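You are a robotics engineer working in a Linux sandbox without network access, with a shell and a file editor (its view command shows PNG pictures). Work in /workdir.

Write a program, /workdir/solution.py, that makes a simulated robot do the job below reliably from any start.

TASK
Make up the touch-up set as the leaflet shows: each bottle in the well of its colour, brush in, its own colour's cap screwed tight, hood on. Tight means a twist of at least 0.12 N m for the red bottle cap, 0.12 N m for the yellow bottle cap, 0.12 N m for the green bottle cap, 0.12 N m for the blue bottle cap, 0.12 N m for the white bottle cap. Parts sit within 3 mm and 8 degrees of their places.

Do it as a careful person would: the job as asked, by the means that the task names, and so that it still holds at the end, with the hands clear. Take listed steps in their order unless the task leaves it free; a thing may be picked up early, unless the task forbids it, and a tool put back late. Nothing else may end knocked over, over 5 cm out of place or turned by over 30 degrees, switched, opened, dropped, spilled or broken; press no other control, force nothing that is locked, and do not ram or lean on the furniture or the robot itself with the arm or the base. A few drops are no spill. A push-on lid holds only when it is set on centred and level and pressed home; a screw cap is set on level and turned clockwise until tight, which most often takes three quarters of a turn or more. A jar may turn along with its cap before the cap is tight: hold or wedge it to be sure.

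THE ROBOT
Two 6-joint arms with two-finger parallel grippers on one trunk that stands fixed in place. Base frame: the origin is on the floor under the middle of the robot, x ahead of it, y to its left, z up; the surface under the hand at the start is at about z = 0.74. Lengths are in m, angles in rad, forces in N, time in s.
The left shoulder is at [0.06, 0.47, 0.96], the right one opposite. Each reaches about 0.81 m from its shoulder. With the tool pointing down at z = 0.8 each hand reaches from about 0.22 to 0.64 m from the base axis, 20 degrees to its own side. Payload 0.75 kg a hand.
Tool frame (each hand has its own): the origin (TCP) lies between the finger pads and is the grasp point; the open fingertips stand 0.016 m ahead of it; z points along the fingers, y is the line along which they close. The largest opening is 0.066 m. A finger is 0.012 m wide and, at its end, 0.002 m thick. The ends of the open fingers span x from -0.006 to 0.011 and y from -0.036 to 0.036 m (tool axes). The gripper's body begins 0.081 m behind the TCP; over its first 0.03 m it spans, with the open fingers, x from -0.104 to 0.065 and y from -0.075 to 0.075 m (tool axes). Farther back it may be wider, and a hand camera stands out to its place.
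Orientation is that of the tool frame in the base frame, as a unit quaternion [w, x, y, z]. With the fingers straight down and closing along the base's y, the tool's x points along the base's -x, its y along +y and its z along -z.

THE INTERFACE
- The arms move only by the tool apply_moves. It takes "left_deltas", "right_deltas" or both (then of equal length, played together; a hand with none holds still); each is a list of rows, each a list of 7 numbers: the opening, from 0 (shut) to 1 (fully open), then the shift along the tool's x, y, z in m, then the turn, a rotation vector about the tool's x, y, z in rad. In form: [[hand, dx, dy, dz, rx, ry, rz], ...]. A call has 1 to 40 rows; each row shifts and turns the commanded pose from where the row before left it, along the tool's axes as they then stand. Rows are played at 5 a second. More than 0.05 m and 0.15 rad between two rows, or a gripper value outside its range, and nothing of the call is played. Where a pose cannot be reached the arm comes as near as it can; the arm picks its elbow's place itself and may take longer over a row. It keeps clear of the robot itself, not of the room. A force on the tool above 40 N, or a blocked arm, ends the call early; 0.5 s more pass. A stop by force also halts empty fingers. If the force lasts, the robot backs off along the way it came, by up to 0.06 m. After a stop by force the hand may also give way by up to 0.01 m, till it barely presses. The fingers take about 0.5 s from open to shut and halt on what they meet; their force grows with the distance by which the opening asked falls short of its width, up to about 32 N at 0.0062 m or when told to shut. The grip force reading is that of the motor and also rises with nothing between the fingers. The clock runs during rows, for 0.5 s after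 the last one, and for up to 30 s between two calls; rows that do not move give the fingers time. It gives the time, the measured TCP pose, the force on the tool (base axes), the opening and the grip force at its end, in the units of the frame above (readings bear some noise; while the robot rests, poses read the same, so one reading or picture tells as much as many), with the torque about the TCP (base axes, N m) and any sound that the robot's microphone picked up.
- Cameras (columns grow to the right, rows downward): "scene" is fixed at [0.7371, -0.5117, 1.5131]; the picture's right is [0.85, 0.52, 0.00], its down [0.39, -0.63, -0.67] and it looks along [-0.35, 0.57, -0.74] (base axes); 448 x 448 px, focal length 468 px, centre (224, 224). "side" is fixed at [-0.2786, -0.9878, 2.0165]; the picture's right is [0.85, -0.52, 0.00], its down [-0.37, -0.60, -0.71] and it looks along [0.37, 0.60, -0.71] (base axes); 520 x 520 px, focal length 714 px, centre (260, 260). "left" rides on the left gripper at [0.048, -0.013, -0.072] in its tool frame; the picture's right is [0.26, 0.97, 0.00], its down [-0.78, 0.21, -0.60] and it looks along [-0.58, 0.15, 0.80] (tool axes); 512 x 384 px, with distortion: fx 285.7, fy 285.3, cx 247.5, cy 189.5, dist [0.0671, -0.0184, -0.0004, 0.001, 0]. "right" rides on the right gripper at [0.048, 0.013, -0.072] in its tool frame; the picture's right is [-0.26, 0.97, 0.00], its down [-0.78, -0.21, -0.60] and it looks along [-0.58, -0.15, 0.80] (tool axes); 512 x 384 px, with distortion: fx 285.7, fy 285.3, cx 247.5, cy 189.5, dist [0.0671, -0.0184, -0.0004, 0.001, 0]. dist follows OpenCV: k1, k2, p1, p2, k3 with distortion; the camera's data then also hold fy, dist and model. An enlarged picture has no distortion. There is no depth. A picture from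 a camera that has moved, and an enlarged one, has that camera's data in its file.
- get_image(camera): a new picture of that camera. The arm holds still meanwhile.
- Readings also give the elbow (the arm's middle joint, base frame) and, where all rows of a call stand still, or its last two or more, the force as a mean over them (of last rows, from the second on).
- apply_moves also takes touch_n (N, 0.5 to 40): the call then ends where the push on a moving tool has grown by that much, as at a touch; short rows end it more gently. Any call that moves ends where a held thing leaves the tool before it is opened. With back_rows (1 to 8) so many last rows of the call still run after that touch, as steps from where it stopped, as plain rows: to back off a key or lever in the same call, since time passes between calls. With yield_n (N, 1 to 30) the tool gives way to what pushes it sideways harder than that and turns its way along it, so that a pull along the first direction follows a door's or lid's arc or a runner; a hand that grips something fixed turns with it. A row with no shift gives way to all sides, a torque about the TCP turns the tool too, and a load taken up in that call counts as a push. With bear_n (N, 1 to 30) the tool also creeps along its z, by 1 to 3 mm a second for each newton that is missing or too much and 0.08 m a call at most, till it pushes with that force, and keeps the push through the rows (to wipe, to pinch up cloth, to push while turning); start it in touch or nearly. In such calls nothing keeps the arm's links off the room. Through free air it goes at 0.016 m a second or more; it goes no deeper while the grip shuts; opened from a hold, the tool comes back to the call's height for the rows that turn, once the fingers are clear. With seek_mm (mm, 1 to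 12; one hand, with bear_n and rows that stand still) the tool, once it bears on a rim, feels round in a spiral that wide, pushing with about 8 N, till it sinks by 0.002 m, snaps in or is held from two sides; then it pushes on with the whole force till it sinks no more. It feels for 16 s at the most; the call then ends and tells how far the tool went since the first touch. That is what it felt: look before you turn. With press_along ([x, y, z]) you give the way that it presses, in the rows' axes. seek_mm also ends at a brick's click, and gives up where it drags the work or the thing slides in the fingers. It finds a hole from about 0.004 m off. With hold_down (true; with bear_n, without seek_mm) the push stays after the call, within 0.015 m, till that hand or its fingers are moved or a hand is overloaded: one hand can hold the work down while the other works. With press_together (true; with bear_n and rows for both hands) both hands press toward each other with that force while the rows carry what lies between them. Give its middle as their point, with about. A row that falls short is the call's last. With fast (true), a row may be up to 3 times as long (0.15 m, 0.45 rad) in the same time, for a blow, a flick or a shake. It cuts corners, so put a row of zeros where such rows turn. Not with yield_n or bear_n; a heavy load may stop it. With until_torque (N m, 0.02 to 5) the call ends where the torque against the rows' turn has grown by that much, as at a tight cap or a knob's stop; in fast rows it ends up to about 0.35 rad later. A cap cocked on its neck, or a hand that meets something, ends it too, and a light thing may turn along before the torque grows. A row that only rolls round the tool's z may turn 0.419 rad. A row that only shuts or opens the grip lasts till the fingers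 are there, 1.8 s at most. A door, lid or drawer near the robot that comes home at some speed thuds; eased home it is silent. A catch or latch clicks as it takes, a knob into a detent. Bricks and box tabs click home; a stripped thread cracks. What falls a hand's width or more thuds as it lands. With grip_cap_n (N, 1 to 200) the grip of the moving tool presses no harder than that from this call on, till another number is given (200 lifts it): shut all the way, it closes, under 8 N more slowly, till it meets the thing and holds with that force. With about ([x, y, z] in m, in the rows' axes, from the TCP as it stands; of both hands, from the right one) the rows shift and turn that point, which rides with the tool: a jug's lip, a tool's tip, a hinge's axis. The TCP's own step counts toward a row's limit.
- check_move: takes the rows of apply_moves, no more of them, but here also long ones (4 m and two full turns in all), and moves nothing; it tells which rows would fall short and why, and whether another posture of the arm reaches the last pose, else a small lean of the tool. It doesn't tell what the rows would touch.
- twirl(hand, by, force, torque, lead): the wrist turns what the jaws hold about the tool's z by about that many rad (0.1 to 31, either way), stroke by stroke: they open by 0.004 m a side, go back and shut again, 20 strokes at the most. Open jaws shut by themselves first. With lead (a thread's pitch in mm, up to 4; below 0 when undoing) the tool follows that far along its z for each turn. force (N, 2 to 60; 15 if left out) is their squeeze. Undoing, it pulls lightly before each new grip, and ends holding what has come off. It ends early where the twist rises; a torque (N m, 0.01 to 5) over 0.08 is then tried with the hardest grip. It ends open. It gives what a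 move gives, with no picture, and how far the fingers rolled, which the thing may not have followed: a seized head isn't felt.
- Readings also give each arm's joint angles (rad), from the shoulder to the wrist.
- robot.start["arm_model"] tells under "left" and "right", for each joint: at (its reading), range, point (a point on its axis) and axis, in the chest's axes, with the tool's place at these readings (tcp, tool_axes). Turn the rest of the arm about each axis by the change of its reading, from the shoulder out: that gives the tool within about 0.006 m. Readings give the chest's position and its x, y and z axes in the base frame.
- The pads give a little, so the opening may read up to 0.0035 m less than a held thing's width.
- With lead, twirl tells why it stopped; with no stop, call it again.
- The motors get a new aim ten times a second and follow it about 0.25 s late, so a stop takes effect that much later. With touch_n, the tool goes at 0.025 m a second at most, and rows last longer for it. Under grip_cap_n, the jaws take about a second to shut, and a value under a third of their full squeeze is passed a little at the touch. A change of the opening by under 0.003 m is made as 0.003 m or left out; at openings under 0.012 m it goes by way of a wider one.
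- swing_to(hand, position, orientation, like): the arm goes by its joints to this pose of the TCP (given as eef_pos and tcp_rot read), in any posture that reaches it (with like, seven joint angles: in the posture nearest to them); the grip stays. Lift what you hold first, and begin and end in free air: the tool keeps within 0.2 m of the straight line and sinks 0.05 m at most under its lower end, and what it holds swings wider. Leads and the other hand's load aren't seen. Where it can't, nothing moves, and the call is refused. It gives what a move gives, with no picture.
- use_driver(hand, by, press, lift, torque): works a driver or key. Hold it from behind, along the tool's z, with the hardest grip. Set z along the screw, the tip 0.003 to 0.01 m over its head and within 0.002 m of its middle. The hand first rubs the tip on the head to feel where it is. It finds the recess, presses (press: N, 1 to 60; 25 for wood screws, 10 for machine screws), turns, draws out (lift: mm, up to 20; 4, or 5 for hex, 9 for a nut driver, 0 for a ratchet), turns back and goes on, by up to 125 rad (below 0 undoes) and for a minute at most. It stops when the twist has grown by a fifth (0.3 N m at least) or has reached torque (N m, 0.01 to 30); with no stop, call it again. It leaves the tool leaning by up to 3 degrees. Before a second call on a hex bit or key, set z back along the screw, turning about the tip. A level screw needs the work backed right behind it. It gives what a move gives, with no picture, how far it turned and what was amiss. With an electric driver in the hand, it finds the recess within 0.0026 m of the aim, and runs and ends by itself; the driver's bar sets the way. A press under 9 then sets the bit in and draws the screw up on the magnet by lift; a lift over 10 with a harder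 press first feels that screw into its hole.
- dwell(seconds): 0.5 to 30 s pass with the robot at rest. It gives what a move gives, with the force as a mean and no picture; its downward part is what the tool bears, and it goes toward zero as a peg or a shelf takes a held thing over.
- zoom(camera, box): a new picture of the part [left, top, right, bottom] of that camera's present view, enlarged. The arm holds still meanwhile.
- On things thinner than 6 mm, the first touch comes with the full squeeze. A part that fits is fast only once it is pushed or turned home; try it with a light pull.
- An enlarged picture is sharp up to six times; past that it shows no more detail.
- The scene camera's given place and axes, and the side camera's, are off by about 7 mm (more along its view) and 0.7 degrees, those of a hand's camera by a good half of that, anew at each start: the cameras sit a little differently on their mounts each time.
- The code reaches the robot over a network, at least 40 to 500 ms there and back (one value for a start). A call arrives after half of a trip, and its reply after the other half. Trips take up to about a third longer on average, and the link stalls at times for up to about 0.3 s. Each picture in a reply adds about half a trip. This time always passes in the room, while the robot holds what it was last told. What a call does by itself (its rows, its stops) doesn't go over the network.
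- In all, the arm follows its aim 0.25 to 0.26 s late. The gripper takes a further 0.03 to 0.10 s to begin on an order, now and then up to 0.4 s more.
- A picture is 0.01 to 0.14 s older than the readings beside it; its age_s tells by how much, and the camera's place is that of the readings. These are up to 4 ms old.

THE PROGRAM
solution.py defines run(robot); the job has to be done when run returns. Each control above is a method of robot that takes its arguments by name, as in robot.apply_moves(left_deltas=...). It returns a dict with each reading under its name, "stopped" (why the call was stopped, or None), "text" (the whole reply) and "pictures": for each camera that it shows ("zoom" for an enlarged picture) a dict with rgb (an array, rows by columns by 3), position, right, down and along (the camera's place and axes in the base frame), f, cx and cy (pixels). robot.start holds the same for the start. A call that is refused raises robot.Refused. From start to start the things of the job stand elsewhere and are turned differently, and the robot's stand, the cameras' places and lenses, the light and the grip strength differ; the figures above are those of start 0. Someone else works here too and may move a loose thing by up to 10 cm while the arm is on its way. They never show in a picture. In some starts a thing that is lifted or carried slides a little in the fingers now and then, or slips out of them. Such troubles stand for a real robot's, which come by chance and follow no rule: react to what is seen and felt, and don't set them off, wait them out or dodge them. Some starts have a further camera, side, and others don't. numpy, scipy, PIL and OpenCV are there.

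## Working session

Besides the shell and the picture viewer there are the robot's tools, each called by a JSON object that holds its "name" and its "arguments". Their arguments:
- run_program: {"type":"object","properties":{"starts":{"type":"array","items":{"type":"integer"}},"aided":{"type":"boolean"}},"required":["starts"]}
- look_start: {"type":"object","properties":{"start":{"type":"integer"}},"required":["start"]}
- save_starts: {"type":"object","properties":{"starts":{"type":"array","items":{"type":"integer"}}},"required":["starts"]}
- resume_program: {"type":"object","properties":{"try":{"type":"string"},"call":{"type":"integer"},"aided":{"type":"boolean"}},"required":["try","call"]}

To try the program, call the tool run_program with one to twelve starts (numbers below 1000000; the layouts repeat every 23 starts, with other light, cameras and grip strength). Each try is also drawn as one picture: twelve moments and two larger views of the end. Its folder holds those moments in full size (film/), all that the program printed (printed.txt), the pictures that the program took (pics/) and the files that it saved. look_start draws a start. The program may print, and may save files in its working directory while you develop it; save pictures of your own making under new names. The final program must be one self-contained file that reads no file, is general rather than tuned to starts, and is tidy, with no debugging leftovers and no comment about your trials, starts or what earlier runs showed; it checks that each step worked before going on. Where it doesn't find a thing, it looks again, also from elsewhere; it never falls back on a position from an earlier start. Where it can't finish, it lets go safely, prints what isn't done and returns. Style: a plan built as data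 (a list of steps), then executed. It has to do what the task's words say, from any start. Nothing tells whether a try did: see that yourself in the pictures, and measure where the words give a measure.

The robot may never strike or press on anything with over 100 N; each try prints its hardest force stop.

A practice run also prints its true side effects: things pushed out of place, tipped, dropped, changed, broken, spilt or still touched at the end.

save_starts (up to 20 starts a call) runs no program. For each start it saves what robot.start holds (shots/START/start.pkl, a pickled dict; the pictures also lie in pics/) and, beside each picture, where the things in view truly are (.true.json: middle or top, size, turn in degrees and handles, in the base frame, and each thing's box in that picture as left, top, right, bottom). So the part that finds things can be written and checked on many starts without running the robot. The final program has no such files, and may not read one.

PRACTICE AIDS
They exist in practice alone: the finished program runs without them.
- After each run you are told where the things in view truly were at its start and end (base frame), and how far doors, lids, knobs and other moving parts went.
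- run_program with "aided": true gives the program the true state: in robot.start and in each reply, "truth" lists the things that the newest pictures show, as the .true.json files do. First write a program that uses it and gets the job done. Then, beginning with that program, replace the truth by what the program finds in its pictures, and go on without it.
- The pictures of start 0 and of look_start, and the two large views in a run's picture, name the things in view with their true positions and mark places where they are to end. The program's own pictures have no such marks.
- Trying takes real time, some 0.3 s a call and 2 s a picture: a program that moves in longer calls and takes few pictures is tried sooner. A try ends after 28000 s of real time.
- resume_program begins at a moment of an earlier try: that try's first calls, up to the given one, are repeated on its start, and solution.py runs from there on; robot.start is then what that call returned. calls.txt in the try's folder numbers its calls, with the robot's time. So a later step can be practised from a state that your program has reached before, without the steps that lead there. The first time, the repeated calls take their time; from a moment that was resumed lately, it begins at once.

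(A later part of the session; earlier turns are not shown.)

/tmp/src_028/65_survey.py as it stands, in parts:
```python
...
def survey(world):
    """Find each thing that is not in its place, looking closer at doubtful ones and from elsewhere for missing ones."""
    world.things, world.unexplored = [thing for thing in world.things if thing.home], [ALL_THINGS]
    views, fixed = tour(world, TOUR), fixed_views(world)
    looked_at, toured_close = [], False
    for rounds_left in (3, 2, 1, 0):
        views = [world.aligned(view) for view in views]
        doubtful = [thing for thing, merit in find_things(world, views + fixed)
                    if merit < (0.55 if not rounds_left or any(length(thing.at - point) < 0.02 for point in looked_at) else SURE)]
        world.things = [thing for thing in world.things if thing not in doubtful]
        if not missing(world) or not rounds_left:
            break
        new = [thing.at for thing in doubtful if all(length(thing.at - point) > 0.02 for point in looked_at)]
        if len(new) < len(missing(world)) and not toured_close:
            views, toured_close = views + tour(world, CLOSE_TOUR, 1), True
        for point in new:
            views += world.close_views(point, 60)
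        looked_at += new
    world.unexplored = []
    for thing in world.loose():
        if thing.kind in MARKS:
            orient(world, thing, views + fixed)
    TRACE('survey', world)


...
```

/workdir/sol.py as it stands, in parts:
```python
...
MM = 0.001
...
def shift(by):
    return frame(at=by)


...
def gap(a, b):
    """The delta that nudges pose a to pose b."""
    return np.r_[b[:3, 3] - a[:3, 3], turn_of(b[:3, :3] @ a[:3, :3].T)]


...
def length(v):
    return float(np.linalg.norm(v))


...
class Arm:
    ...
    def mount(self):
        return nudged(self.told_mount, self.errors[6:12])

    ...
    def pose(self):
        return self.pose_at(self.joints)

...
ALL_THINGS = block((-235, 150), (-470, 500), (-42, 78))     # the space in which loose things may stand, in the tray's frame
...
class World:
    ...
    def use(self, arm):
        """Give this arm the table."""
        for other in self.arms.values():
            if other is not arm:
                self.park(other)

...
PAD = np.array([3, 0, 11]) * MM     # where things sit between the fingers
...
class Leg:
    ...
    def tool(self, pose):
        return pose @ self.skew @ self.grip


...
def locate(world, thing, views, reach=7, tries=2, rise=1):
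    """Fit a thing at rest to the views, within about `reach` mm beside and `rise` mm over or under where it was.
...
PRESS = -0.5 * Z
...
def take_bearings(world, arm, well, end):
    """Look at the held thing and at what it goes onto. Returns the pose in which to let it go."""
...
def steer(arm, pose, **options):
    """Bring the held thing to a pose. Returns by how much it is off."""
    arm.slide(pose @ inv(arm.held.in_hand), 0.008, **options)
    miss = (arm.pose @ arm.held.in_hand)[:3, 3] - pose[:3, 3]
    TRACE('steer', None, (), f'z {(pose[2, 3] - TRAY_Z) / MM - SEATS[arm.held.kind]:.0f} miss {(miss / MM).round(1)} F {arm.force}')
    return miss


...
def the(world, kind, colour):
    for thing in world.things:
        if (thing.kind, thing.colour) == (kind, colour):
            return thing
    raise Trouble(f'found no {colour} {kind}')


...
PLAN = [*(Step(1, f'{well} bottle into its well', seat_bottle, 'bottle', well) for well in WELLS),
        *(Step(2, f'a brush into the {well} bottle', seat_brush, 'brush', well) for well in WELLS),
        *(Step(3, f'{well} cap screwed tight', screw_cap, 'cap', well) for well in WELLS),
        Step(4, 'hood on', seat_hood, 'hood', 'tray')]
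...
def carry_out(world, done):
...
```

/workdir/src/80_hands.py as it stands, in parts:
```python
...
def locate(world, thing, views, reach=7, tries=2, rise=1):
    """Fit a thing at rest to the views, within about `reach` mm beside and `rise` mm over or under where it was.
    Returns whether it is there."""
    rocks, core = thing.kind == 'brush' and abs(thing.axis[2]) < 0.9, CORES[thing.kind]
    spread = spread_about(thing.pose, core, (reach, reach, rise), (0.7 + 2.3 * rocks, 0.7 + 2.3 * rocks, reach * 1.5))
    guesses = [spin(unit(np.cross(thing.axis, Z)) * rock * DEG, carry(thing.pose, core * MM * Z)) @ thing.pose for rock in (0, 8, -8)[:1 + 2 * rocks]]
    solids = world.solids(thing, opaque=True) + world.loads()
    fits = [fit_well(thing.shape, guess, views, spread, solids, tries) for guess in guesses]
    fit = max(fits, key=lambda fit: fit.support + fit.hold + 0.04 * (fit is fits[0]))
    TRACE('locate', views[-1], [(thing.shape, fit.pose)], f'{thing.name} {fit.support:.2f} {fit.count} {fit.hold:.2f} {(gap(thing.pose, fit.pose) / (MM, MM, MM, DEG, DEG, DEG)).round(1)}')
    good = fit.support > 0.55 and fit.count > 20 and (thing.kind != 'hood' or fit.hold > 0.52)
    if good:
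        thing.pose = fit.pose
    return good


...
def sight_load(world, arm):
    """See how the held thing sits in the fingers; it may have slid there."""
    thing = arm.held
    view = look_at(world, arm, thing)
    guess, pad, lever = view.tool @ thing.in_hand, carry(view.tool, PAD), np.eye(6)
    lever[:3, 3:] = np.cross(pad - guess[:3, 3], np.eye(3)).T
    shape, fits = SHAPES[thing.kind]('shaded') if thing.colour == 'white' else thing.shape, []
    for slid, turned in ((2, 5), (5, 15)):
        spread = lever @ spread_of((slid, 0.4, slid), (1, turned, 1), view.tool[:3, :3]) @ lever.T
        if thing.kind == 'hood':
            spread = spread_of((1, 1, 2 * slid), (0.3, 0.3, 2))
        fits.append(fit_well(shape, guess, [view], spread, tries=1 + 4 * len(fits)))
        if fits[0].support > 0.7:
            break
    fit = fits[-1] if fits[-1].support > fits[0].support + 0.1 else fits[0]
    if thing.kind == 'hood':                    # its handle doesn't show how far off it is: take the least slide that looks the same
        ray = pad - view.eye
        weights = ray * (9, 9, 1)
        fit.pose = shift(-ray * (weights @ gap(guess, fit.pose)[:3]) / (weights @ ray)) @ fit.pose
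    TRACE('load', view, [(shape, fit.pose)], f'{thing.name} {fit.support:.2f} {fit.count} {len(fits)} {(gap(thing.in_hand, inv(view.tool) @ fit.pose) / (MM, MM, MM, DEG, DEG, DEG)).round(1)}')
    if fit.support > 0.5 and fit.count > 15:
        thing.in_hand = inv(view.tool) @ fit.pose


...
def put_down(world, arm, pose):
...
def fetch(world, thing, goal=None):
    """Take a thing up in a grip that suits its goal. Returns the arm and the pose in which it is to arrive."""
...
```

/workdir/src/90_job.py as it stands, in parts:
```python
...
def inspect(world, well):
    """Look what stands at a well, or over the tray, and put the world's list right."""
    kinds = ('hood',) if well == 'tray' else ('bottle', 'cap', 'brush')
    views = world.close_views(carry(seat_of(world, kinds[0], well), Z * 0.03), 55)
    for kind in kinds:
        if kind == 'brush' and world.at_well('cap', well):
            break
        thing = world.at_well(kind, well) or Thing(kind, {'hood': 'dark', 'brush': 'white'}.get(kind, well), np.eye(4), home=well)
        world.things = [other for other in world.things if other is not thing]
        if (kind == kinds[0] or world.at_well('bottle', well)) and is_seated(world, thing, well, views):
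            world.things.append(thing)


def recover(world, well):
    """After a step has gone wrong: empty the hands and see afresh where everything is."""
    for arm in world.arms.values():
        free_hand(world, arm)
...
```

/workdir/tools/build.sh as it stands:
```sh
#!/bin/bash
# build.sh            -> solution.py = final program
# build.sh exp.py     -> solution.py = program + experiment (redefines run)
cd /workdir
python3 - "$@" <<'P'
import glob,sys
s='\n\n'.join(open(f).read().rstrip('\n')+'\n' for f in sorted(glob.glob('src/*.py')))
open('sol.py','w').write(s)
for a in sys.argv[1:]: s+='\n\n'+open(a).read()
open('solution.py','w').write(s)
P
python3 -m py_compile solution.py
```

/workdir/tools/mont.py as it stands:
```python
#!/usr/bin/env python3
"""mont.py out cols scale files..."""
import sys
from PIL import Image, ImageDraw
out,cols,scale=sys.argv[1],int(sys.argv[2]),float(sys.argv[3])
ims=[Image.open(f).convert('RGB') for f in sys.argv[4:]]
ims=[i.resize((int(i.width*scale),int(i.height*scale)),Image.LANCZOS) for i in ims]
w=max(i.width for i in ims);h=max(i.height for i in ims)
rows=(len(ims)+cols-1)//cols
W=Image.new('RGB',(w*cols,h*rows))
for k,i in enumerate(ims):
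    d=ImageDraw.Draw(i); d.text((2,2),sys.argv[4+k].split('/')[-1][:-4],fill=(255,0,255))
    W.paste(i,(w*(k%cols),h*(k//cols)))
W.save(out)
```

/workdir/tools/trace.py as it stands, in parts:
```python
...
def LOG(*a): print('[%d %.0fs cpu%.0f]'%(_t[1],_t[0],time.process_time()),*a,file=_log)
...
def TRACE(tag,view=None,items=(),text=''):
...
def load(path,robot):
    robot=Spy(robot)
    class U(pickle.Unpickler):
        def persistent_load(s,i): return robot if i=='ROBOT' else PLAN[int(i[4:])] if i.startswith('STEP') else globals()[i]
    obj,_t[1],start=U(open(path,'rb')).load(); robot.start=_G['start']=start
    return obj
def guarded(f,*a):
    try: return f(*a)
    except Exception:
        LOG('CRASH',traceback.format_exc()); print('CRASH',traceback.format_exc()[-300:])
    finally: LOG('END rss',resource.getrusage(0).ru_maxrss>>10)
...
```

```bash
cd /workdir; python3 - <<'P'
s=open('src/80_hands.py').read()
old=s[s.index("        ray = pad - view.eye\n"):s.index("    TRACE('load'")]
new='''        ray, slide = view.tool[:3, :3] @ ((PAD - arm.mount[:3, 3]) * (1, 0, 1)), gap(guess, fit.pose)[:3]
        weights = ray * (9, 9, 1)
        slide -= ray * (weights @ slide) / (weights @ ray)
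        fit.pose = shift(slide * (length(slide) > 4 * MM)) @ guess
'''
open('src/80_hands.py','w').write(s.replace(old,new))
P
cat > /tmp/e21.py <<'P'
def exp(robot):
    global lower_hood
    world,done=load('/workdir/runs/028_start241/ck/0663.pkl',robot)
    hood=the(world,'hood','dark'); orig=hood.pose.copy(); real=lower_hood
    def rider(off):
        def riding(world,arm,well,end):
            global lower_hood
            lower_hood=real
            goal=take_bearings(world,arm,well,end)
            steer(arm,shift((*off,0.03))@goal); steer(arm,shift((*off,0.017))@goal,force=PRESS)
        return riding
    for k,off in enumerate(((0,0.006),(-0.006,0))):
        LOG('CYCLE',k); lower_hood=rider(off)
        carry_out(world,done)
        if k==0:
            hood=the(world,'hood','dark')
            put_down(world,*fetch(world,hood,orig))
            done.discard(PLAN[-1])
    world.use(None)
def run(robot): _G['start']=None; guarded(exp,robot)
P
tools/build.sh tools/trace.py /tmp/e21.py
```

```text
(no output)
```

{"name": "resume_program", "arguments": {"try": "runs/028_start241", "call": 663, "aided": true}}

```text
start 241: the program ran to its end; ended at 2190 s after 319 calls; force stops 0; side effects: none; picture: runs/030_start241/film.png
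truly, at the start (base frame, m): red touch-up bottle middle [0.519, 0.224, 0.78], turned -41.0 degrees; brush insert middle [0.323, 0.414, 0.767], turned -165.0 degrees; yellow touch-up bottle middle [0.465, 0.22, 0.78], turned 10.0 degrees; brush insert middle [0.523, 0.331, 0.76], turned -155.0 degrees; green touch-up bottle middle [0.541, 0.378, 0.78], turned -128.0 degrees; brush insert middle [0.427, 0.361, 0.76], turned -95.0 degrees; blue touch-up bottle middle [0.417, 0.008, 0.78], turned -100.0 degrees; brush insert middle [0.318, -0.199, 0.76], turned -73.0 degrees; white touch-up bottle middle [0.467, 0.265, 0.78], turned -91.0 degrees; brush insert middle [0.308, 0.254, 0.76], turned 24.0 degrees; clear hood middle [0.57, 0.03, 0.801], turned -90.0 degrees; red bottle cap middle [0.533, -0.313, 0.765], turned 71.0 degrees; yellow bottle cap middle [0.56, -0.138, 0.765], turned -50.0 degrees; green bottle cap middle [0.579, -0.227, 0.765], turned -62.0 degrees; blue bottle cap middle [0.415, -0.315, 0.765], turned -76.0 degrees; white bottle cap middle [0.351, 0.033, 0.765], turned -141.0 degrees
truly, at the end (base frame, m): red touch-up bottle middle [0.486, 0.131, 0.792], turned -87.0 degrees; yellow touch-up bottle middle [0.485, 0.08, 0.792], turned -90.0 degrees; green touch-up bottle middle [0.486, 0.03, 0.792], turned -90.0 degrees; blue touch-up bottle middle [0.485, -0.019, 0.792], turned -90.0 degrees; white touch-up bottle middle [0.485, -0.069, 0.792], turned -89.0 degrees; clear hood middle [0.485, 0.037, 0.822], turned -90.0 degrees; red bottle cap middle [0.486, 0.131, 0.824], turned -16.0 degrees; yellow bottle cap middle [0.485, 0.08, 0.824], turned -132.0 degrees; green bottle cap middle [0.486, 0.03, 0.824], turned -109.0 degrees;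 blue bottle cap middle [0.485, -0.019, 0.824], turned 104.0 degrees; white bottle cap middle [0.485, -0.069, 0.824], turned 81.0 degrees
hood on: the hood is not in its place
hood on: no grip gets the hood to its place
hood on: the hood is not where it was
hood on: no grip gets the hood to its place
hood on: the hood is not where it was
CRASH d,orig))
                    ~~~~~^^^^^^^^^^^^^^^^^
  File "solution.py", line 1822, in fetch
    leg = best_leg(world, thing, goal)
  File "solution.py", line 1662, in best_leg
    raise Cornered(f'no grip gets the {thing.name} to its place')
<run_path>.Cornered: no grip gets the hood to its place
```

```bash
cd /workdir; grep -v -E "pic [0-9]+ (tray|fixed)" runs/030*/log.txt | cut -c1-220 | head -90
```

```text
[663 1435s cpu1] CYCLE 0
[663 1435s cpu1] step hood on
[663 1435s cpu1] plan hood 13.0 left w50 tilt38>37 to [0.48  0.03  0.813] checks 4
[667 1446s cpu2] pic 2 locate hood 0.94 117 0.90 [ 0.2  1.   0.2  0.   0.1 -0.3] | true-est [ 4.8  0.7 -0.3] yaw -90 tilt 0
[669 1449s cpu2] at grip [ 1.9  0.2  1.6  0.  -0.3 -0. ]
[670 1451s cpu2] take hood width 49.6 of 50.0 open 66
[673 1455s cpu2] pic 3 load hood 0.96 114 1 [-0.  0. -0. -0. -0. -0.] | true-est [ 4.8  0.2 -0. ] yaw -90 tilt 1
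[675 1459s cpu3] steer z 30 miss [-3.2 -3.7 -2.4] F [ 0.1 -1.9  0.2]
[676 1461s cpu3] steer z 17 miss [ 0.2 -1.4  0.1] F [ 0.5 -1.4  3. ]
[685 1482s cpu4] pic 5 locate hood 0.72 320 0.62 [ 0.5  8.4  8.5 -0.1 -0.   1.4] | true-est [ 4.4 -1.4  0.5] yaw -90 tilt 4
[685 1482s cpu4] TROUBLE hood on: the hood is not in its place
[693 1503s cpu5] pic 6 locate hood 0.73 290 0.69 [ 0.3  8.2  8.6 -0.1 -0.   1.3] | true-est [ 4.7 -1.1  0.4] yaw -90 tilt 4
[741 1602s cpu37] find dark hood 0.79 of 0.47 0.53 0.31 0.25 0.26 0.25 0.46 0.35 0.17 0.32 0.17 0.29 0.63 0.79
[741 1602s cpu37] survey tray [480.1  29.8 782. ] -0.38 missing []
[741 1602s cpu37]     blue bottle blue [481. -22. 791.] axis [0. 0. 1.] true-est [4.4 3.2 0.6] yaw -90 tilt 0
[741 1602s cpu37]     green bottle green [480.  30. 792.] axis [0.01 0.   1.  ] true-est [ 6.5 -0.3  0.3] yaw -90 tilt 0
[741 1602s cpu37]     yellow bottle yellow [481.  79. 792.] axis [0. 0. 1.] true-est [ 4.4  1.  -0.2] yaw -90 tilt 0
[741 1602s cpu37]     red bottle red [479. 130. 792.] axis [0.   0.01 1.  ] true-est [7.1 0.8 0. ] yaw -87 tilt 0
[741 1602s cpu37]     blue cap blue [481. -22. 824.] axis [-0.  0.  1.] true-est [ 4.   2.9 -0.1] yaw 104 tilt 0
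[741 1602s cpu37]     green cap green [480.  30. 824.] axis [0. 0. 1.] true-est [ 5.6  0.2 -0.4] yaw -109 tilt 0
[741 1602s cpu37]     yellow cap yellow [482.  80. 824.] axis [0. 0. 1.] true-est [ 3.3  0.3 -0.3] yaw -132 tilt 0
[741 1602s cpu37]     brush green [481.  32. 805.] axis [-0. -0.  1.] untold
[741 1602s cpu37]     brush yellow [480.  80. 806.] axis [0. 0. 1.] untold
[741 1602s cpu37]     brush blue [479. -21. 806.] axis [-0.  0.  1.] untold
[741 1602s cpu37]     brush red [480. 130. 806.] axis [0. 0. 1.] untold
[741 1602s cpu37]     white bottle white [480. -70. 792.] axis [0.01 0.01 1.  ] true-est [5.4 1.1 0.3] yaw -89 tilt 0
[741 1602s cpu37]     brush white [478. -72. 806.] axis [-0.  0.  1.] untold
[741 1602s cpu37]     red cap red [481. 131. 824.] axis [0. 0. 1.] true-est [5.1 0.5 0. ] yaw -16 tilt 0
[741 1602s cpu37]     white cap white [480. -70. 824.] axis [0. 0. 1.] true-est [ 5.3  1.2 -0.3] yaw 81 tilt 0
[741 1602s cpu37]     hood None [438.  39. 869.] axis [ 0.98  0.01 -0.22] true-est [ 46.7  -1.8 -47.3] yaw -90 tilt 4
[741 1602s cpu37] step hood on
[741 1602s cpu37] TROUBLE hood on: no grip gets the hood to its place
[748 1635s cpu39] pic 29 locate hood 0.74 289 0.62 [ 0.3  8.7  8.6 -0.1 -0.   1.4] | true-est [ 4.6 -1.5  0.4] yaw -90 tilt 4
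[795 1734s cpu66] find dark hood 0.70 of 0.57 0.52 0.40 0.42 0.45 0.29 0.28 0.35 0.70 0.54 0.37 0.51 0.37 0.34
[795 1734s cpu66] survey tray [480.2  29.7 782. ] -0.35 missing []
[795 1734s cpu66]     blue bottle blue [481. -22. 791.] axis [0. 0. 1.] true-est [4.4 3.2 0.6] yaw -90 tilt 0
[795 1734s cpu66]     green bottle green [480.  30. 792.] axis [0.01 0.   1.  ] true-est [ 6.5 -0.3  0.3] yaw -90 tilt 0
[795 1734s cpu66]     yellow bottle yellow [481.  79. 792.] axis [0. 0. 1.] true-est [ 4.4  1.  -0.2] yaw -90 tilt 0
[795 1734s cpu66]     red bottle red [479. 130. 792.] axis [0.   0.01 1.  ] true-est [7.1 0.8 0. ] yaw -87 tilt 0
[795 1734s cpu66]     blue cap blue [481. -22. 824.] axis [-0.  0.  1.] true-est [ 4.   2.9 -0.1] yaw 104 tilt 0
[795 1734s cpu66]     green cap green [480.  30. 824.] axis [0. 0. 1.] true-est [ 5.6  0.2 -0.4] yaw -109 tilt 0
[795 1734s cpu66]     yellow cap yellow [482.  80. 824.] axis [0. 0. 1.] true-est [ 3.3  0.3 -0.3] yaw -132 tilt 0
[795 1734s cpu66]     brush green [481.  32. 805.] axis [-0. -0.  1.] untold
[795 1734s cpu66]     brush yellow [480.  80. 806.] axis [0. 0. 1.] untold
[795 1734s cpu66]     brush blue [479. -21. 806.] axis [-0.  0.  1.] untold
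[795 1734s cpu66]     brush red [480. 130. 806.] axis [0. 0. 1.] untold
[795 1734s cpu66]     white bottle white [480. -70. 792.] axis [0.01 0.01 1.  ] true-est [5.4 1.1 0.3] yaw -89 tilt 0
[795 1734s cpu66]     brush white [478. -72. 806.] axis [-0.  0.  1.] untold
[795 1734s cpu66]     red cap red [481. 131. 824.] axis [0. 0. 1.] true-est [5.1 0.5 0. ] yaw -16 tilt 0
[795 1734s cpu66]     white cap white [480. -70. 824.] axis [0. 0. 1.] true-est [ 5.3  1.2 -0.3] yaw 81 tilt 0
[795 1734s cpu66]     hood None [498.  27. 824.] axis [-0.41  0.28  0.87] true-est [-12.7  10.1  -2.2] yaw -90 tilt 4
[795 1734s cpu66] step hood on
[795 1734s cpu66] plan hood 16.3 left w51 tilt17>15 to [0.48  0.03  0.813] checks 4
[798 1750s cpu68] pic 52 locate hood 0.51 110 0.41 [ 2.7 -1.4  0.1  0.  -0.  -5.6] | true-est [-15.3  11.5  -2.3] yaw -90 tilt 4
[800 1755s cpu68] pic 53 locate hood 0.49 110 0.36 [ 2.9 -1.5  0.1  0.  -0.  -5.7] | true-est [-15.5  11.6  -2.2] yaw -90 tilt 4
[800 1755s cpu68] TROUBLE hood on: the hood is not where it was
[807 1772s cpu70] pic 54 locate hood 0.73 287 0.63 [ 0.3  8.8  8.4 -0.1 -0.   1.3] | true-est [ 4.5 -1.5  0.6] yaw -90 tilt 4
[854 1868s cpu95] find dark hood 0.61 of 0.55 0.48 0.48 0.27 0.32 0.28 0.20 0.16 0.61 0.31 0.29 0.29 0.39 0.39 0.38 0.59 0.40 0.39
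[860 1893s cpu108] find dark hood 0.69 of 0.55 0.48 0.48 0.27 0.32 0.28 0.68 0.69 0.69 0.28 0.59 0.23 0.39 0.39 0.38 0.59 0.40 0.39
[860 1893s cpu108] survey tray [480.2  29.8 782. ] -0.34 missing []
[860 1893s cpu108]     blue bottle blue [481. -22. 791.] axis [0. 0. 1.] true-est [4.4 3.2 0.6] yaw -90 tilt 0
[860 1893s cpu108]     green bottle green [480.  30. 792.] axis [0.01 0.   1.  ] true-est [ 6.5 -0.3  0.3] yaw -90 tilt 0
[860 1893s cpu108]     yellow bottle yellow [481.  79. 792.] axis [0. 0. 1.] true-est [ 4.4  1.  -0.2] yaw -90 tilt 0
[860 1893s cpu108]     red bottle red [479. 130. 792.] axis [0.   0.01 1.  ] true-est [7.1 0.8 0. ] yaw -87 tilt 0
[860 1893s cpu108]     blue cap blue [481. -22. 824.] axis [-0.  0.  1.] true-est [ 4.   2.9 -0.1] yaw 104 tilt 0
[860 1893s cpu108]     green cap green [480.  30. 824.] axis [0. 0. 1.] true-est [ 5.6  0.2 -0.4] yaw -109 tilt 0
[860 1893s cpu108]     yellow cap yellow [482.  80. 824.] axis [0. 0. 1.] true-est [ 3.3  0.3 -0.3] yaw -132 tilt 0
[860 1893s cpu108]     brush green [481.  32. 805.] axis [-0. -0.  1.] untold
[860 1893s cpu108]     brush yellow [480.  80. 806.] axis [0. 0. 1.] untold
[860 1893s cpu108]     brush blue [479. -21. 806.] axis [-0.  0.  1.] untold
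[860 1893s cpu108]     brush red [480. 130. 806.] axis [0. 0. 1.] untold
[860 1893s cpu108]     white bottle white [480. -70. 792.] axis [0.01 0.01 1.  ] true-est [5.4 1.1 0.3] yaw -89 tilt 0
[860 1893s cpu108]     brush white [478. -72. 806.] axis [-0.  0.  1.] untold
[860 1893s cpu108]     red cap red [481. 131. 824.] axis [0. 0. 1.] true-est [5.1 0.5 0. ] yaw -16 tilt 0
[860 1893s cpu108]     white cap white [480. -70. 824.] axis [0. 0. 1.] true-est [ 5.3  1.2 -0.3] yaw 81 tilt 0
[860 1893s cpu108]     hood None [583. -72. 768.] axis [ 1.   -0.01 -0.  ] true-est [-98.3 109.   53.8] yaw -90 tilt 4
[860 1893s cpu108] step hood on
[860 1893s cpu109] TROUBLE hood on: no grip gets the hood to its place
[868 1926s cpu110] pic 76 locate hood 0.74 285 0.63 [ 0.   8.8  8.6 -0.1 -0.   1.4] | true-est [ 4.7 -1.6  0.4] yaw -90 tilt 4
[915 2021s cpu130] find dark hood 0.64 of 0.57 0.60 0.26 0.19 0.42 0.35 0.20 0.20 0.59 0.57 0.64 0.30 0.37 0.49 0.20 0.20
[922 2046s cpu142] find dark hood 0.92 of 0.61 0.61 0.33 0.17 0.14 0.34 0.46 0.67 0.55 0.65 0.45 0.45 0.92
[922 2046s cpu142] survey tray [480.2  29.8 782. ] -0.35 missing []
[922 2046s cpu142]     blue bottle blue [481. -22. 791.] axis [0. 0. 1.] true-est [4.4 3.2 0.6] yaw -90 tilt 0
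[922 2046s cpu142]     green bottle green [480.  30. 792.] axis [0.01 0.   1.  ] true-est [ 6.5 -0.3  0.3] yaw -90 tilt 0
[922 2046s cpu142]     yellow bottle yellow [481.  79. 792.] axis [0. 0. 1.] true-est [ 4.4  1.  -0.2] yaw -90 tilt 0
[922 2046s cpu142]     red bottle red [479. 130. 792.] axis [0.   0.01 1.  ] true-est [7.1 0.8 0. ] yaw -87 tilt 0
[922 2046s cpu142]     blue cap blue [481. -22. 824.] axis [-0.  0.  1.] true-est [ 4.   2.9 -0.1] yaw 104 tilt 0
[922 2046s cpu142]     green cap green [480.  30. 824.] axis [0. 0. 1.] true-est [ 5.6  0.2 -0.4] yaw -109 tilt 0
[922 2046s cpu142]     yellow cap yellow [482.  80. 824.] axis [0. 0. 1.] true-est [ 3.3  0.3 -0.3] yaw -132 tilt 0
[922 2046s cpu142]     brush green [481.  32. 805.] axis [-0. -0.  1.] untold
```

View /workdir/runs/030_start241/film.png

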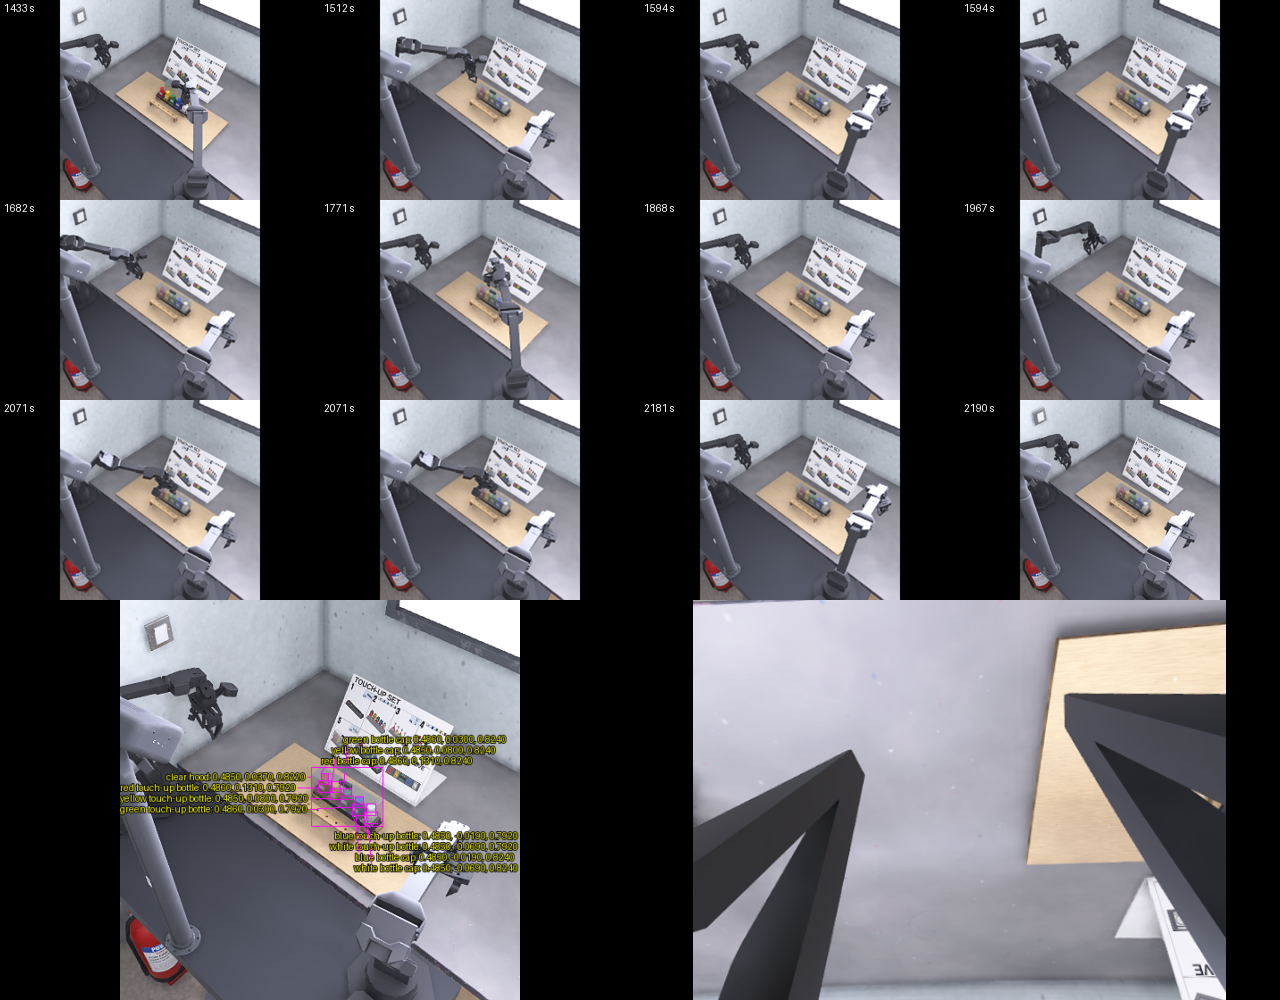

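```bash
cd /workdir; grep -H -E "TROUBLE|STOPPED|SOUND" runs/027*/log.txt runs/028*/log.txt | cut -c1-210 | sed 's/runs\///; s/\/log.txt//' | head -60
```

```text
027_start208:[325 733s cpu243] TROUBLE a brush into the red bottle: the brush is not in its place
027_start209:[88 147s cpu30] TROUBLE blue bottle into its well: the blue bottle is not where it was
027_start211:[111 195s cpu43] STOPPED apply_moves stopped in row 5 (left hand): the held thing left the tool; the commanded pose is now the measured one
027_start211:[111 195s cpu43] TROUBLE yellow bottle into its well: the left arm stopped on its way: stopped in row 5 (left hand): the held thing left the tool; the commanded pose is now the measure
027_start211:[318 721s cpu247] TROUBLE a brush into the red bottle: missed the brush
027_start215:[117 201s cpu35] STOPPED apply_moves stopped in row 34 (left hand): the arm was blocked; the commanded pose is now the measured one
027_start215:[117 201s cpu35] TROUBLE white bottle into its well: the left arm stopped on its way: stopped in row 34 (left hand): the arm was blocked; the commanded pose is now the measured one
027_start215:[119 204s cpu35] STOPPED apply_moves stopped in row 4 (left hand): the arm was blocked; the commanded pose is now the measured one
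027_start215:[202 363s cpu60] STOPPED apply_moves stopped in row 33 (left hand): the arm was blocked; the commanded pose is now the measured one
027_start215:[202 363s cpu60] TROUBLE white bottle into its well: the left arm stopped on its way: stopped in row 33 (left hand): the arm was blocked; the commanded pose is now the measured one
027_start215:[204 365s cpu60] STOPPED apply_moves stopped in row 4 (left hand): the arm was blocked (forearm on something outside); the commanded pose is now the measured one
027_start215:[264 484s cpu82] STOPPED apply_moves stopped in row 17 (left hand): the arm was blocked; the commanded pose is now the measured one
027_start215:[264 484s cpu82] TROUBLE white bottle into its well: the left arm stopped on its way: stopped in row 17 (left hand): the arm was blocked; the commanded pose is now the measured one
027_start215:[266 486s cpu83] STOPPED apply_moves stopped in row 4 (left hand): the arm was blocked (forearm on something outside); the commanded pose is now the measured one
027_start215:[326 607s cpu107] STOPPED apply_moves stopped in row 17 (left hand): the arm was blocked; the commanded pose is now the measured one
027_start215:[326 607s cpu107] TROUBLE white bottle into its well: the left arm stopped on its way: stopped in row 17 (left hand): the arm was blocked; the commanded pose is now the measured one
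027_start215:[328 609s cpu107] STOPPED apply_moves stopped in row 3 (left hand): the arm was blocked; the commanded pose is now the measured one
027_start215:[388 730s cpu132] STOPPED apply_moves stopped in row 17 (left hand): the arm was blocked; the commanded pose is now the measured one
027_start215:[388 730s cpu132] TROUBLE white bottle into its well: the left arm stopped on its way: stopped in row 17 (left hand): the arm was blocked; the commanded pose is now the measured one
027_start215:[390 732s cpu132] STOPPED apply_moves stopped in row 3 (left hand): the arm was blocked; the commanded pose is now the measured one
027_start219:[636 1349s cpu185] TROUBLE red cap screwed tight: the red cap would not go in
027_start222:[112 182s cpu31] STOPPED apply_moves stopped in row 4 (left hand): the held thing left the tool; the commanded pose is now the measured one
027_start222:[112 182s cpu31] TROUBLE blue bottle into its well: the left arm stopped: stopped in row 4 (left hand): the held thing left the tool; the commanded pose is now the measured one
027_start222:[477 960s cpu191] TROUBLE yellow cap screwed tight: the yellow cap is not where it was
027_start222:[747 1511s cpu224] TROUBLE hood on: missed the hood
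027_start222:[888 1787s cpu300] TROUBLE hood on: found no dark hood
027_start222:[966 1986s cpu350] TROUBLE hood on: no grip gets the hood to its place
027_start222:[1091 2214s cpu430] TROUBLE hood on: found no dark hood
027_start222:[1230 2529s cpu508] TROUBLE hood on: no grip gets the hood to its place
027_start224:[110 193s cpu36] STOPPED apply_moves stopped in row 29 (left hand): the arm was blocked; the commanded pose is now the measured one
027_start224:[110 193s cpu36] TROUBLE yellow bottle into its well: the left arm stopped on its way: stopped in row 29 (left hand): the arm was blocked; the commanded pose is now the measured one
027_start224:[112 195s cpu36] STOPPED apply_moves stopped in row 4 (left hand): the arm was blocked; the commanded pose is now the measured one
027_start224:[208 373s cpu73] STOPPED apply_moves stopped in row 29 (left hand): the arm was blocked; the commanded pose is now the measured one
027_start224:[208 373s cpu73] TROUBLE yellow bottle into its well: the left arm stopped on its way: stopped in row 29 (left hand): the arm was blocked; the commanded pose is now the measured one
027_start224:[210 375s cpu73] STOPPED apply_moves stopped in row 4 (left hand): the arm was blocked (forearm on something outside); the commanded pose is now the measured one
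027_start228:[109 212s cpu59] TROUBLE blue bottle into its well: the blue bottle is not where it was
028_start238:[173 306s cpu65] TROUBLE a brush into the green bottle: the brush is not where it was
028_start241:[482 1062s cpu182] TROUBLE white cap screwed tight: the white cap is not where it was
```

```bash
cd /workdir; python3 tools/mont.py /tmp/m.png 2 1 runs/030_start241/tr/0005.jpg runs/030_start241/tr/0006.jpg runs/030_start241/tr/0002.jpg runs/030_start241/tr/0052.jpg; ls runs/030_start241/pics | head -20
```

```text
1001_zoom.json
1001_zoom.png
1004_zoom.json
1004_zoom.png
1006_zoom.json
1006_zoom.png
1008_zoom.json
1008_zoom.png
1010_zoom.json
1010_zoom.png
1012_zoom.json
1012_zoom.png
1014_zoom.json
1014_zoom.png
1016_zoom.json
1016_zoom.png
1018_zoom.json
1018_zoom.png
1020_zoom.json
1020_zoom.png
```

View /tmp/m.png

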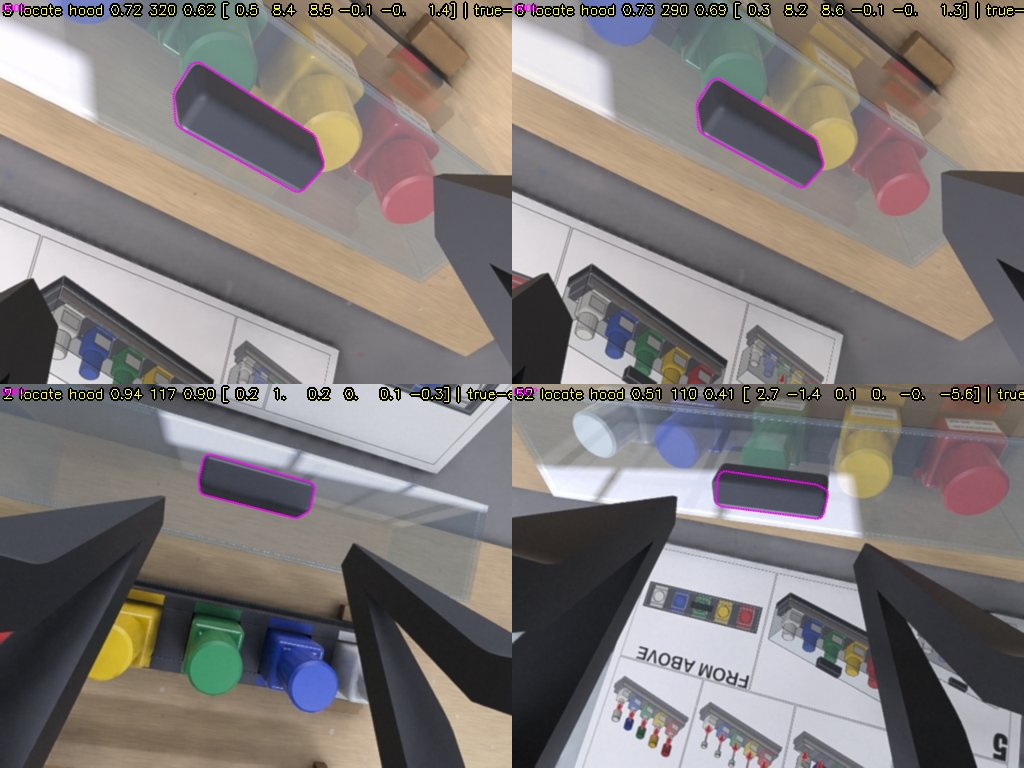

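```bash
cd /workdir; python3 - <<'P'
s=open('src/90_job.py').read()
old='''            world.things.append(thing)


def recover'''
new='''            world.things.append(thing)
        elif kind == 'hood' and locate(world, thing, views, 8, 8, 9):       # it rides on the tray
            world.things.append(replace(thing, home=None))


def recover'''
assert old in s
open('src/90_job.py','w').write(s.replace(old,new))
s=open('src/65_survey.py').read()
old='''    """Find each thing that is not in its place, looking closer at doubtful ones and from elsewhere for missing ones."""
    world.things, world.unexplored = [thing for thing in world.things if thing.home], [ALL_THINGS]
'''
new='''    """Find each thing whose place isn't known, looking closer at doubtful ones and from elsewhere for missing ones."""
'''
assert old in s
open('src/65_survey.py','w').write(s.replace(old,new))
P
tools/build.sh tools/trace.py /tmp/e21.py
```

```text
(no output)
```

{"name": "resume_program", "arguments": {"try": "runs/028_start241", "call": 663, "aided": true}}

```text
start 241: the program ran to its end; ended at 1865 s after 202 calls; force stops 0; side effects: none; picture: runs/031_start241/film.png
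truly, at the start (base frame, m): red touch-up bottle middle [0.519, 0.224, 0.78], turned -41.0 degrees; brush insert middle [0.323, 0.414, 0.767], turned -165.0 degrees; yellow touch-up bottle middle [0.465, 0.22, 0.78], turned 10.0 degrees; brush insert middle [0.523, 0.331, 0.76], turned -155.0 degrees; green touch-up bottle middle [0.541, 0.378, 0.78], turned -128.0 degrees; brush insert middle [0.427, 0.361, 0.76], turned -95.0 degrees; blue touch-up bottle middle [0.417, 0.008, 0.78], turned -100.0 degrees; brush insert middle [0.318, -0.199, 0.76], turned -73.0 degrees; white touch-up bottle middle [0.467, 0.265, 0.78], turned -91.0 degrees; brush insert middle [0.308, 0.254, 0.76], turned 24.0 degrees; clear hood middle [0.57, 0.03, 0.801], turned -90.0 degrees; red bottle cap middle [0.533, -0.313, 0.765], turned 71.0 degrees; yellow bottle cap middle [0.56, -0.138, 0.765], turned -50.0 degrees; green bottle cap middle [0.579, -0.227, 0.765], turned -62.0 degrees; blue bottle cap middle [0.415, -0.315, 0.765], turned -76.0 degrees; white bottle cap middle [0.351, 0.033, 0.765], turned -141.0 degrees
truly, at the end (base frame, m): red touch-up bottle middle [0.485, 0.131, 0.792], turned -90.0 degrees; yellow touch-up bottle middle [0.485, 0.081, 0.792], turned -90.0 degrees; green touch-up bottle middle [0.484, 0.03, 0.792], turned -90.0 degrees; blue touch-up bottle middle [0.484, -0.019, 0.792], turned -90.0 degrees; white touch-up bottle middle [0.485, -0.069, 0.792], turned -90.0 degrees; clear hood middle [0.484, 0.03, 0.813], turned -90.0 degrees; red bottle cap middle [0.485, 0.131, 0.824], turned -19.0 degrees; yellow bottle cap middle [0.485, 0.081, 0.824], turned -132.0 degrees; green bottle cap middle [0.484, 0.03, 0.824], turned -108.0 degrees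; blue bottle cap middle [0.484, -0.019, 0.824], turned 105.0 degrees; white bottle cap middle [0.485, -0.069, 0.824], turned 80.0 degrees
hood on: the hood is not in its place
hood on: the hood is not where it was
```

```bash
cd /workdir; grep -v -E "pic [0-9]+ (tray|fixed)|     (red|blue|green|white|yellow|brush)" runs/031*/log.txt | cut -c1-200 | head -90
```

```text
[663 1435s cpu1] CYCLE 0
[663 1435s cpu1] step hood on
[663 1435s cpu1] plan hood 13.0 left w50 tilt38>37 to [0.48  0.03  0.813] checks 4
[667 1446s cpu2] pic 2 locate hood 0.96 116 0.93 [ 0.2  0.8  0.1 -0.   0.1 -0.2] | true-est [ 4.7  0.9 -0.2] yaw -90 tilt 0
[669 1449s cpu2] at grip [ 0.6 -0.6  0.6  0.2 -0.2 -0.3]
[670 1451s cpu2] take hood width 49.6 of 50.0 open 66
[673 1455s cpu2] pic 3 load hood 0.96 114 1 [-0. -0. -0.  0. -0. -0.] | true-est [ 5.1 -0.4  0.1] yaw -90 tilt 0
[675 1459s cpu2] steer z 30 miss [-2.3 -1.9 -2.9] F [ 1.2 -1.   0.9]
[676 1460s cpu2] steer z 17 miss [-0.3 -0.7 -0.4] F [-0.2 -0.7  2.8]
[685 1481s cpu4] pic 5 locate hood 0.74 320 0.59 [ 1.2  9.   8.9 -0.1 -0.   1.4] | true-est [ 4.6 -0.8  0.1] yaw -90 tilt 4
[685 1481s cpu4] TROUBLE hood on: the hood is not in its place
[693 1503s cpu5] pic 6 locate hood 0.68 289 0.50 [ 1.   8.9  8.9 -0.1 -0.   1. ] | true-est [ 4.9 -0.7  0.1] yaw -90 tilt 4
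[693 1503s cpu6] pic 7 locate hood 0.77 290 0.66 [ 0.8  9.5  9.7 -0.1 -0.   1.4] | true-est [ 5.  -1.4 -0.7] yaw -90 tilt 4
[741 1599s cpu26] survey tray [480.2  29.6 782. ] -0.35 missing []
[741 1599s cpu26]     hood None [481.  39. 823.] axis [0. 0. 1.] true-est [ 5.  -1.4 -0.7] yaw -90 tilt 4
[741 1599s cpu26] step hood on
[741 1599s cpu27] plan hood 11.0 left w50 tilt15>15 to [0.48  0.03  0.813] checks 4
[744 1614s cpu28] pic 31 locate hood 0.67 109 0.46 [-2.4  1.1  0.1 -0.  -0.1 -1.5] | true-est [ 7.4 -2.4 -0.8] yaw -90 tilt 4
[746 1618s cpu29] pic 32 locate hood 0.66 110 0.45 [-2.5  1.1  0.1 -0.  -0.1 -1.5] | true-est [ 7.5 -2.5 -0.8] yaw -90 tilt 4
[746 1618s cpu29] TROUBLE hood on: the hood is not where it was
[753 1636s cpu29] pic 33 locate hood 0.75 285 0.60 [ 1.2  9.5  8.7 -0.1 -0.   1.3] | true-est [ 4.5 -1.2  0.3] yaw -90 tilt 4
[753 1636s cpu30] pic 34 locate hood 0.80 285 0.72 [-0.2  0.4  0.8 -0.1 -0.  -0.3] | true-est [ 4.8 -1.5 -0.5] yaw -90 tilt 4
[800 1732s cpu49] survey tray [480.3  29.7 782. ] -0.34 missing []
[800 1732s cpu49]     hood None [481.  40. 822.] axis [-0.  0.  1.] true-est [ 4.8 -1.5 -0.5] yaw -90 tilt 4
[800 1732s cpu49] step hood on
[800 1732s cpu49] plan hood 11.0 left w50 tilt15>15 to [0.48  0.03  0.813] checks 4
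[803 1746s cpu51] pic 57 locate hood 0.58 111 0.46 [ 0.2  0.8 -0.  -0.   0.  -1.7] | true-est [ 4.5 -2.4 -0.5] yaw -90 tilt 4
[805 1750s cpu51] pic 58 locate hood 0.58 111 0.47 [ 0.3  0.8 -0.  -0.   0.  -1.7] | true-est [ 4.4 -2.3 -0.5] yaw -90 tilt 4
[807 1754s cpu51] at grip [-1.3 -0.8  1.1  0.2 -0.  -0.2]
[808 1756s cpu51] take hood width 50.0 of 50.0 open 66
[811 1760s cpu52] pic 59 load hood 0.81 156 1 [ 0.  0.  0. -0. -0.  0.] | true-est [ 3.9 -1.9 -1.4] yaw -91 tilt 3
[813 1764s cpu52] steer z 40 miss [-1.4  1.3 -5.4] F [ 12.  -13.3  -2.7]
[814 1764s cpu52] pic 61 load hood 0.82 156 1 [ 0.  0. -0. -0. -0.  0.] | true-est [ 4.9 -2.4 -0.8] yaw -91 tilt 3
[815 1766s cpu52] steer z 38 miss [-2.2 -0.  -3.9] F [  8.8 -12.   -1.4]
[816 1768s cpu52] steer z 29 miss [ 0.  -0.   0.8] F [  7.3 -10.8  -0.4]
[817 1769s cpu53] steer z 18 miss [ 0.7 -2.7  7.5] F [ 0.6 -2.9  6.3]
[818 1770s cpu53] steer z 18 miss [-2.5 -4.1  4.9] F [-7.5  6.3  3.6]
[819 1772s cpu53] steer z 11 miss [ 1.5 -2.7  8.2] F [-8.3  7.9  4.5]
[820 1774s cpu53] steer z -1 miss [ 1.9 -2.   1.9] F [-4.6  6.5  2.1]
[829 1795s cpu53] pic 62 locate hood 0.81 320 0.75 [-1.4 -0.3  0.6  0.   0.   0.3] | true-est [ 5.1  0.6 -0.6] yaw -90 tilt 0
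[829 1795s cpu54] plan hood 13.0 left w50 tilt37>38 to [0.565 0.028 0.801] checks 4
[833 1806s cpu55] pic 64 locate hood 0.97 116 0.95 [ 0.   0.5  0.   0.   0.1 -0.1] | true-est [ 5.   0.2 -0.6] yaw -90 tilt 0
[835 1810s cpu55] at grip [-0.2 -0.4 -0.   0.5 -0.1 -0.1]
[836 1812s cpu55] take hood width 49.6 of 50.0 open 66
[839 1816s cpu55] pic 65 load hood 0.93 142 1 [-0. -0.  0. -0.  0. -0.] | true-est [4.8 0.5 0.3] yaw -90 tilt 0
[841 1819s cpu55] down [ 0.4 -0.4 -0.6  0.3 -0.1 -0.6]
[843 1822s cpu55] CYCLE 1
[843 1822s cpu55] step hood on
[843 1822s cpu55] plan hood 13.0 left w50 tilt38>37 to [0.48  0.03  0.813] checks 4
[846 1824s cpu56] pic 67 locate hood 0.95 112 0.92 [-0.9  2.3  0.3 -0.   0.1  0.5] | true-est [ 4.8  0.4 -0.4] yaw -89 tilt 0
[848 1828s cpu56] at grip [0.2 1.7 0.1 0.1 0.1 0.1]
[849 1829s cpu56] take hood width 49.6 of 50.0 open 66
[852 1833s cpu56] pic 68 load hood 0.97 111 1 [ 0. -0.  0.  0.  0.  0.] | true-est [ 5.1 -0.1  0.6] yaw -90 tilt 1
[854 1838s cpu57] steer z 30 miss [-1.3  1.5 -4. ] F [ 0.9 -0.7  1. ]
[855 1839s cpu57] steer z 17 miss [ 0.3 -1.2  1.2] F [-0.4 -0.6  2.7]
[864 1860s cpu57] pic 70 locate hood 0.81 320 0.76 [-1.8 -0.1  0.6  0.  -0.   0.2] | true-est [ 5.5  0.4 -0.6] yaw -90 tilt 0
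[865 1865s cpu57] END rss 296
```

```bash
cd /workdir; python3 - <<'P'
s=open('src/80_hands.py').read()
old="(0.7 + 2.3 * rocks, 0.7 + 2.3 * rocks, reach * 1.5))"
new="(3 if rocks or rise > 1 else 0.7, 3 if rocks else 0.7, reach * 1.5))"
assert old in s
open('src/80_hands.py','w').write(s.replace(old,new))
P
sed -i 's/enumerate(((0,0.006),(-0.006,0)))/enumerate(((0,-0.006),(0.007,0.001)))/' /tmp/e21.py
tools/build.sh tools/trace.py /tmp/e21.py
```

```text
(no output)
```

{"name": "resume_program", "arguments": {"try": "runs/028_start241", "call": 663, "aided": true}}

```text
start 241: the program ran to its end; ended at 2175 s after 346 calls; force stops 0; side effects: none; picture: runs/032_start241/film.png
truly, at the start (base frame, m): red touch-up bottle middle [0.519, 0.224, 0.78], turned -41.0 degrees; brush insert middle [0.323, 0.414, 0.767], turned -165.0 degrees; yellow touch-up bottle middle [0.465, 0.22, 0.78], turned 10.0 degrees; brush insert middle [0.523, 0.331, 0.76], turned -155.0 degrees; green touch-up bottle middle [0.541, 0.378, 0.78], turned -128.0 degrees; brush insert middle [0.427, 0.361, 0.76], turned -95.0 degrees; blue touch-up bottle middle [0.417, 0.008, 0.78], turned -100.0 degrees; brush insert middle [0.318, -0.199, 0.76], turned -73.0 degrees; white touch-up bottle middle [0.467, 0.265, 0.78], turned -91.0 degrees; brush insert middle [0.308, 0.254, 0.76], turned 24.0 degrees; clear hood middle [0.57, 0.03, 0.801], turned -90.0 degrees; red bottle cap middle [0.533, -0.313, 0.765], turned 71.0 degrees; yellow bottle cap middle [0.56, -0.138, 0.765], turned -50.0 degrees; green bottle cap middle [0.579, -0.227, 0.765], turned -62.0 degrees; blue bottle cap middle [0.415, -0.315, 0.765], turned -76.0 degrees; white bottle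 cap middle [0.351, 0.033, 0.765], turned -141.0 degrees
truly, at the end (base frame, m): red touch-up bottle middle [0.484, 0.13, 0.792], turned -90.0 degrees; yellow touch-up bottle middle [0.484, 0.08, 0.792], turned -90.0 degrees; green touch-up bottle middle [0.484, 0.03, 0.792], turned -90.0 degrees; blue touch-up bottle middle [0.484, -0.02, 0.792], turned -90.0 degrees; white touch-up bottle middle [0.484, -0.07, 0.792], turned -90.0 degrees; clear hood middle [0.484, 0.03, 0.813], turned -90.0 degrees; red bottle cap middle [0.484, 0.13, 0.824], turned -18.0 degrees; yellow bottle cap middle [0.484, 0.08, 0.824], turned -132.0 degrees; green bottle cap middle [0.484, 0.03, 0.824], turned -108.0 degrees; blue bottle cap middle [0.484, -0.02, 0.824], turned 105.0 degrees; white bottle cap middle [0.484, -0.07, 0.824], turned 80.0 degrees
hood on: the hood is not in its place
hood on: the hood is not where it was
hood on: the left arm stopped: stopped in row 5 (left hand): the held thing left the tool; the commanded pose is now the measured one
hood on: the hood is not in its place
```

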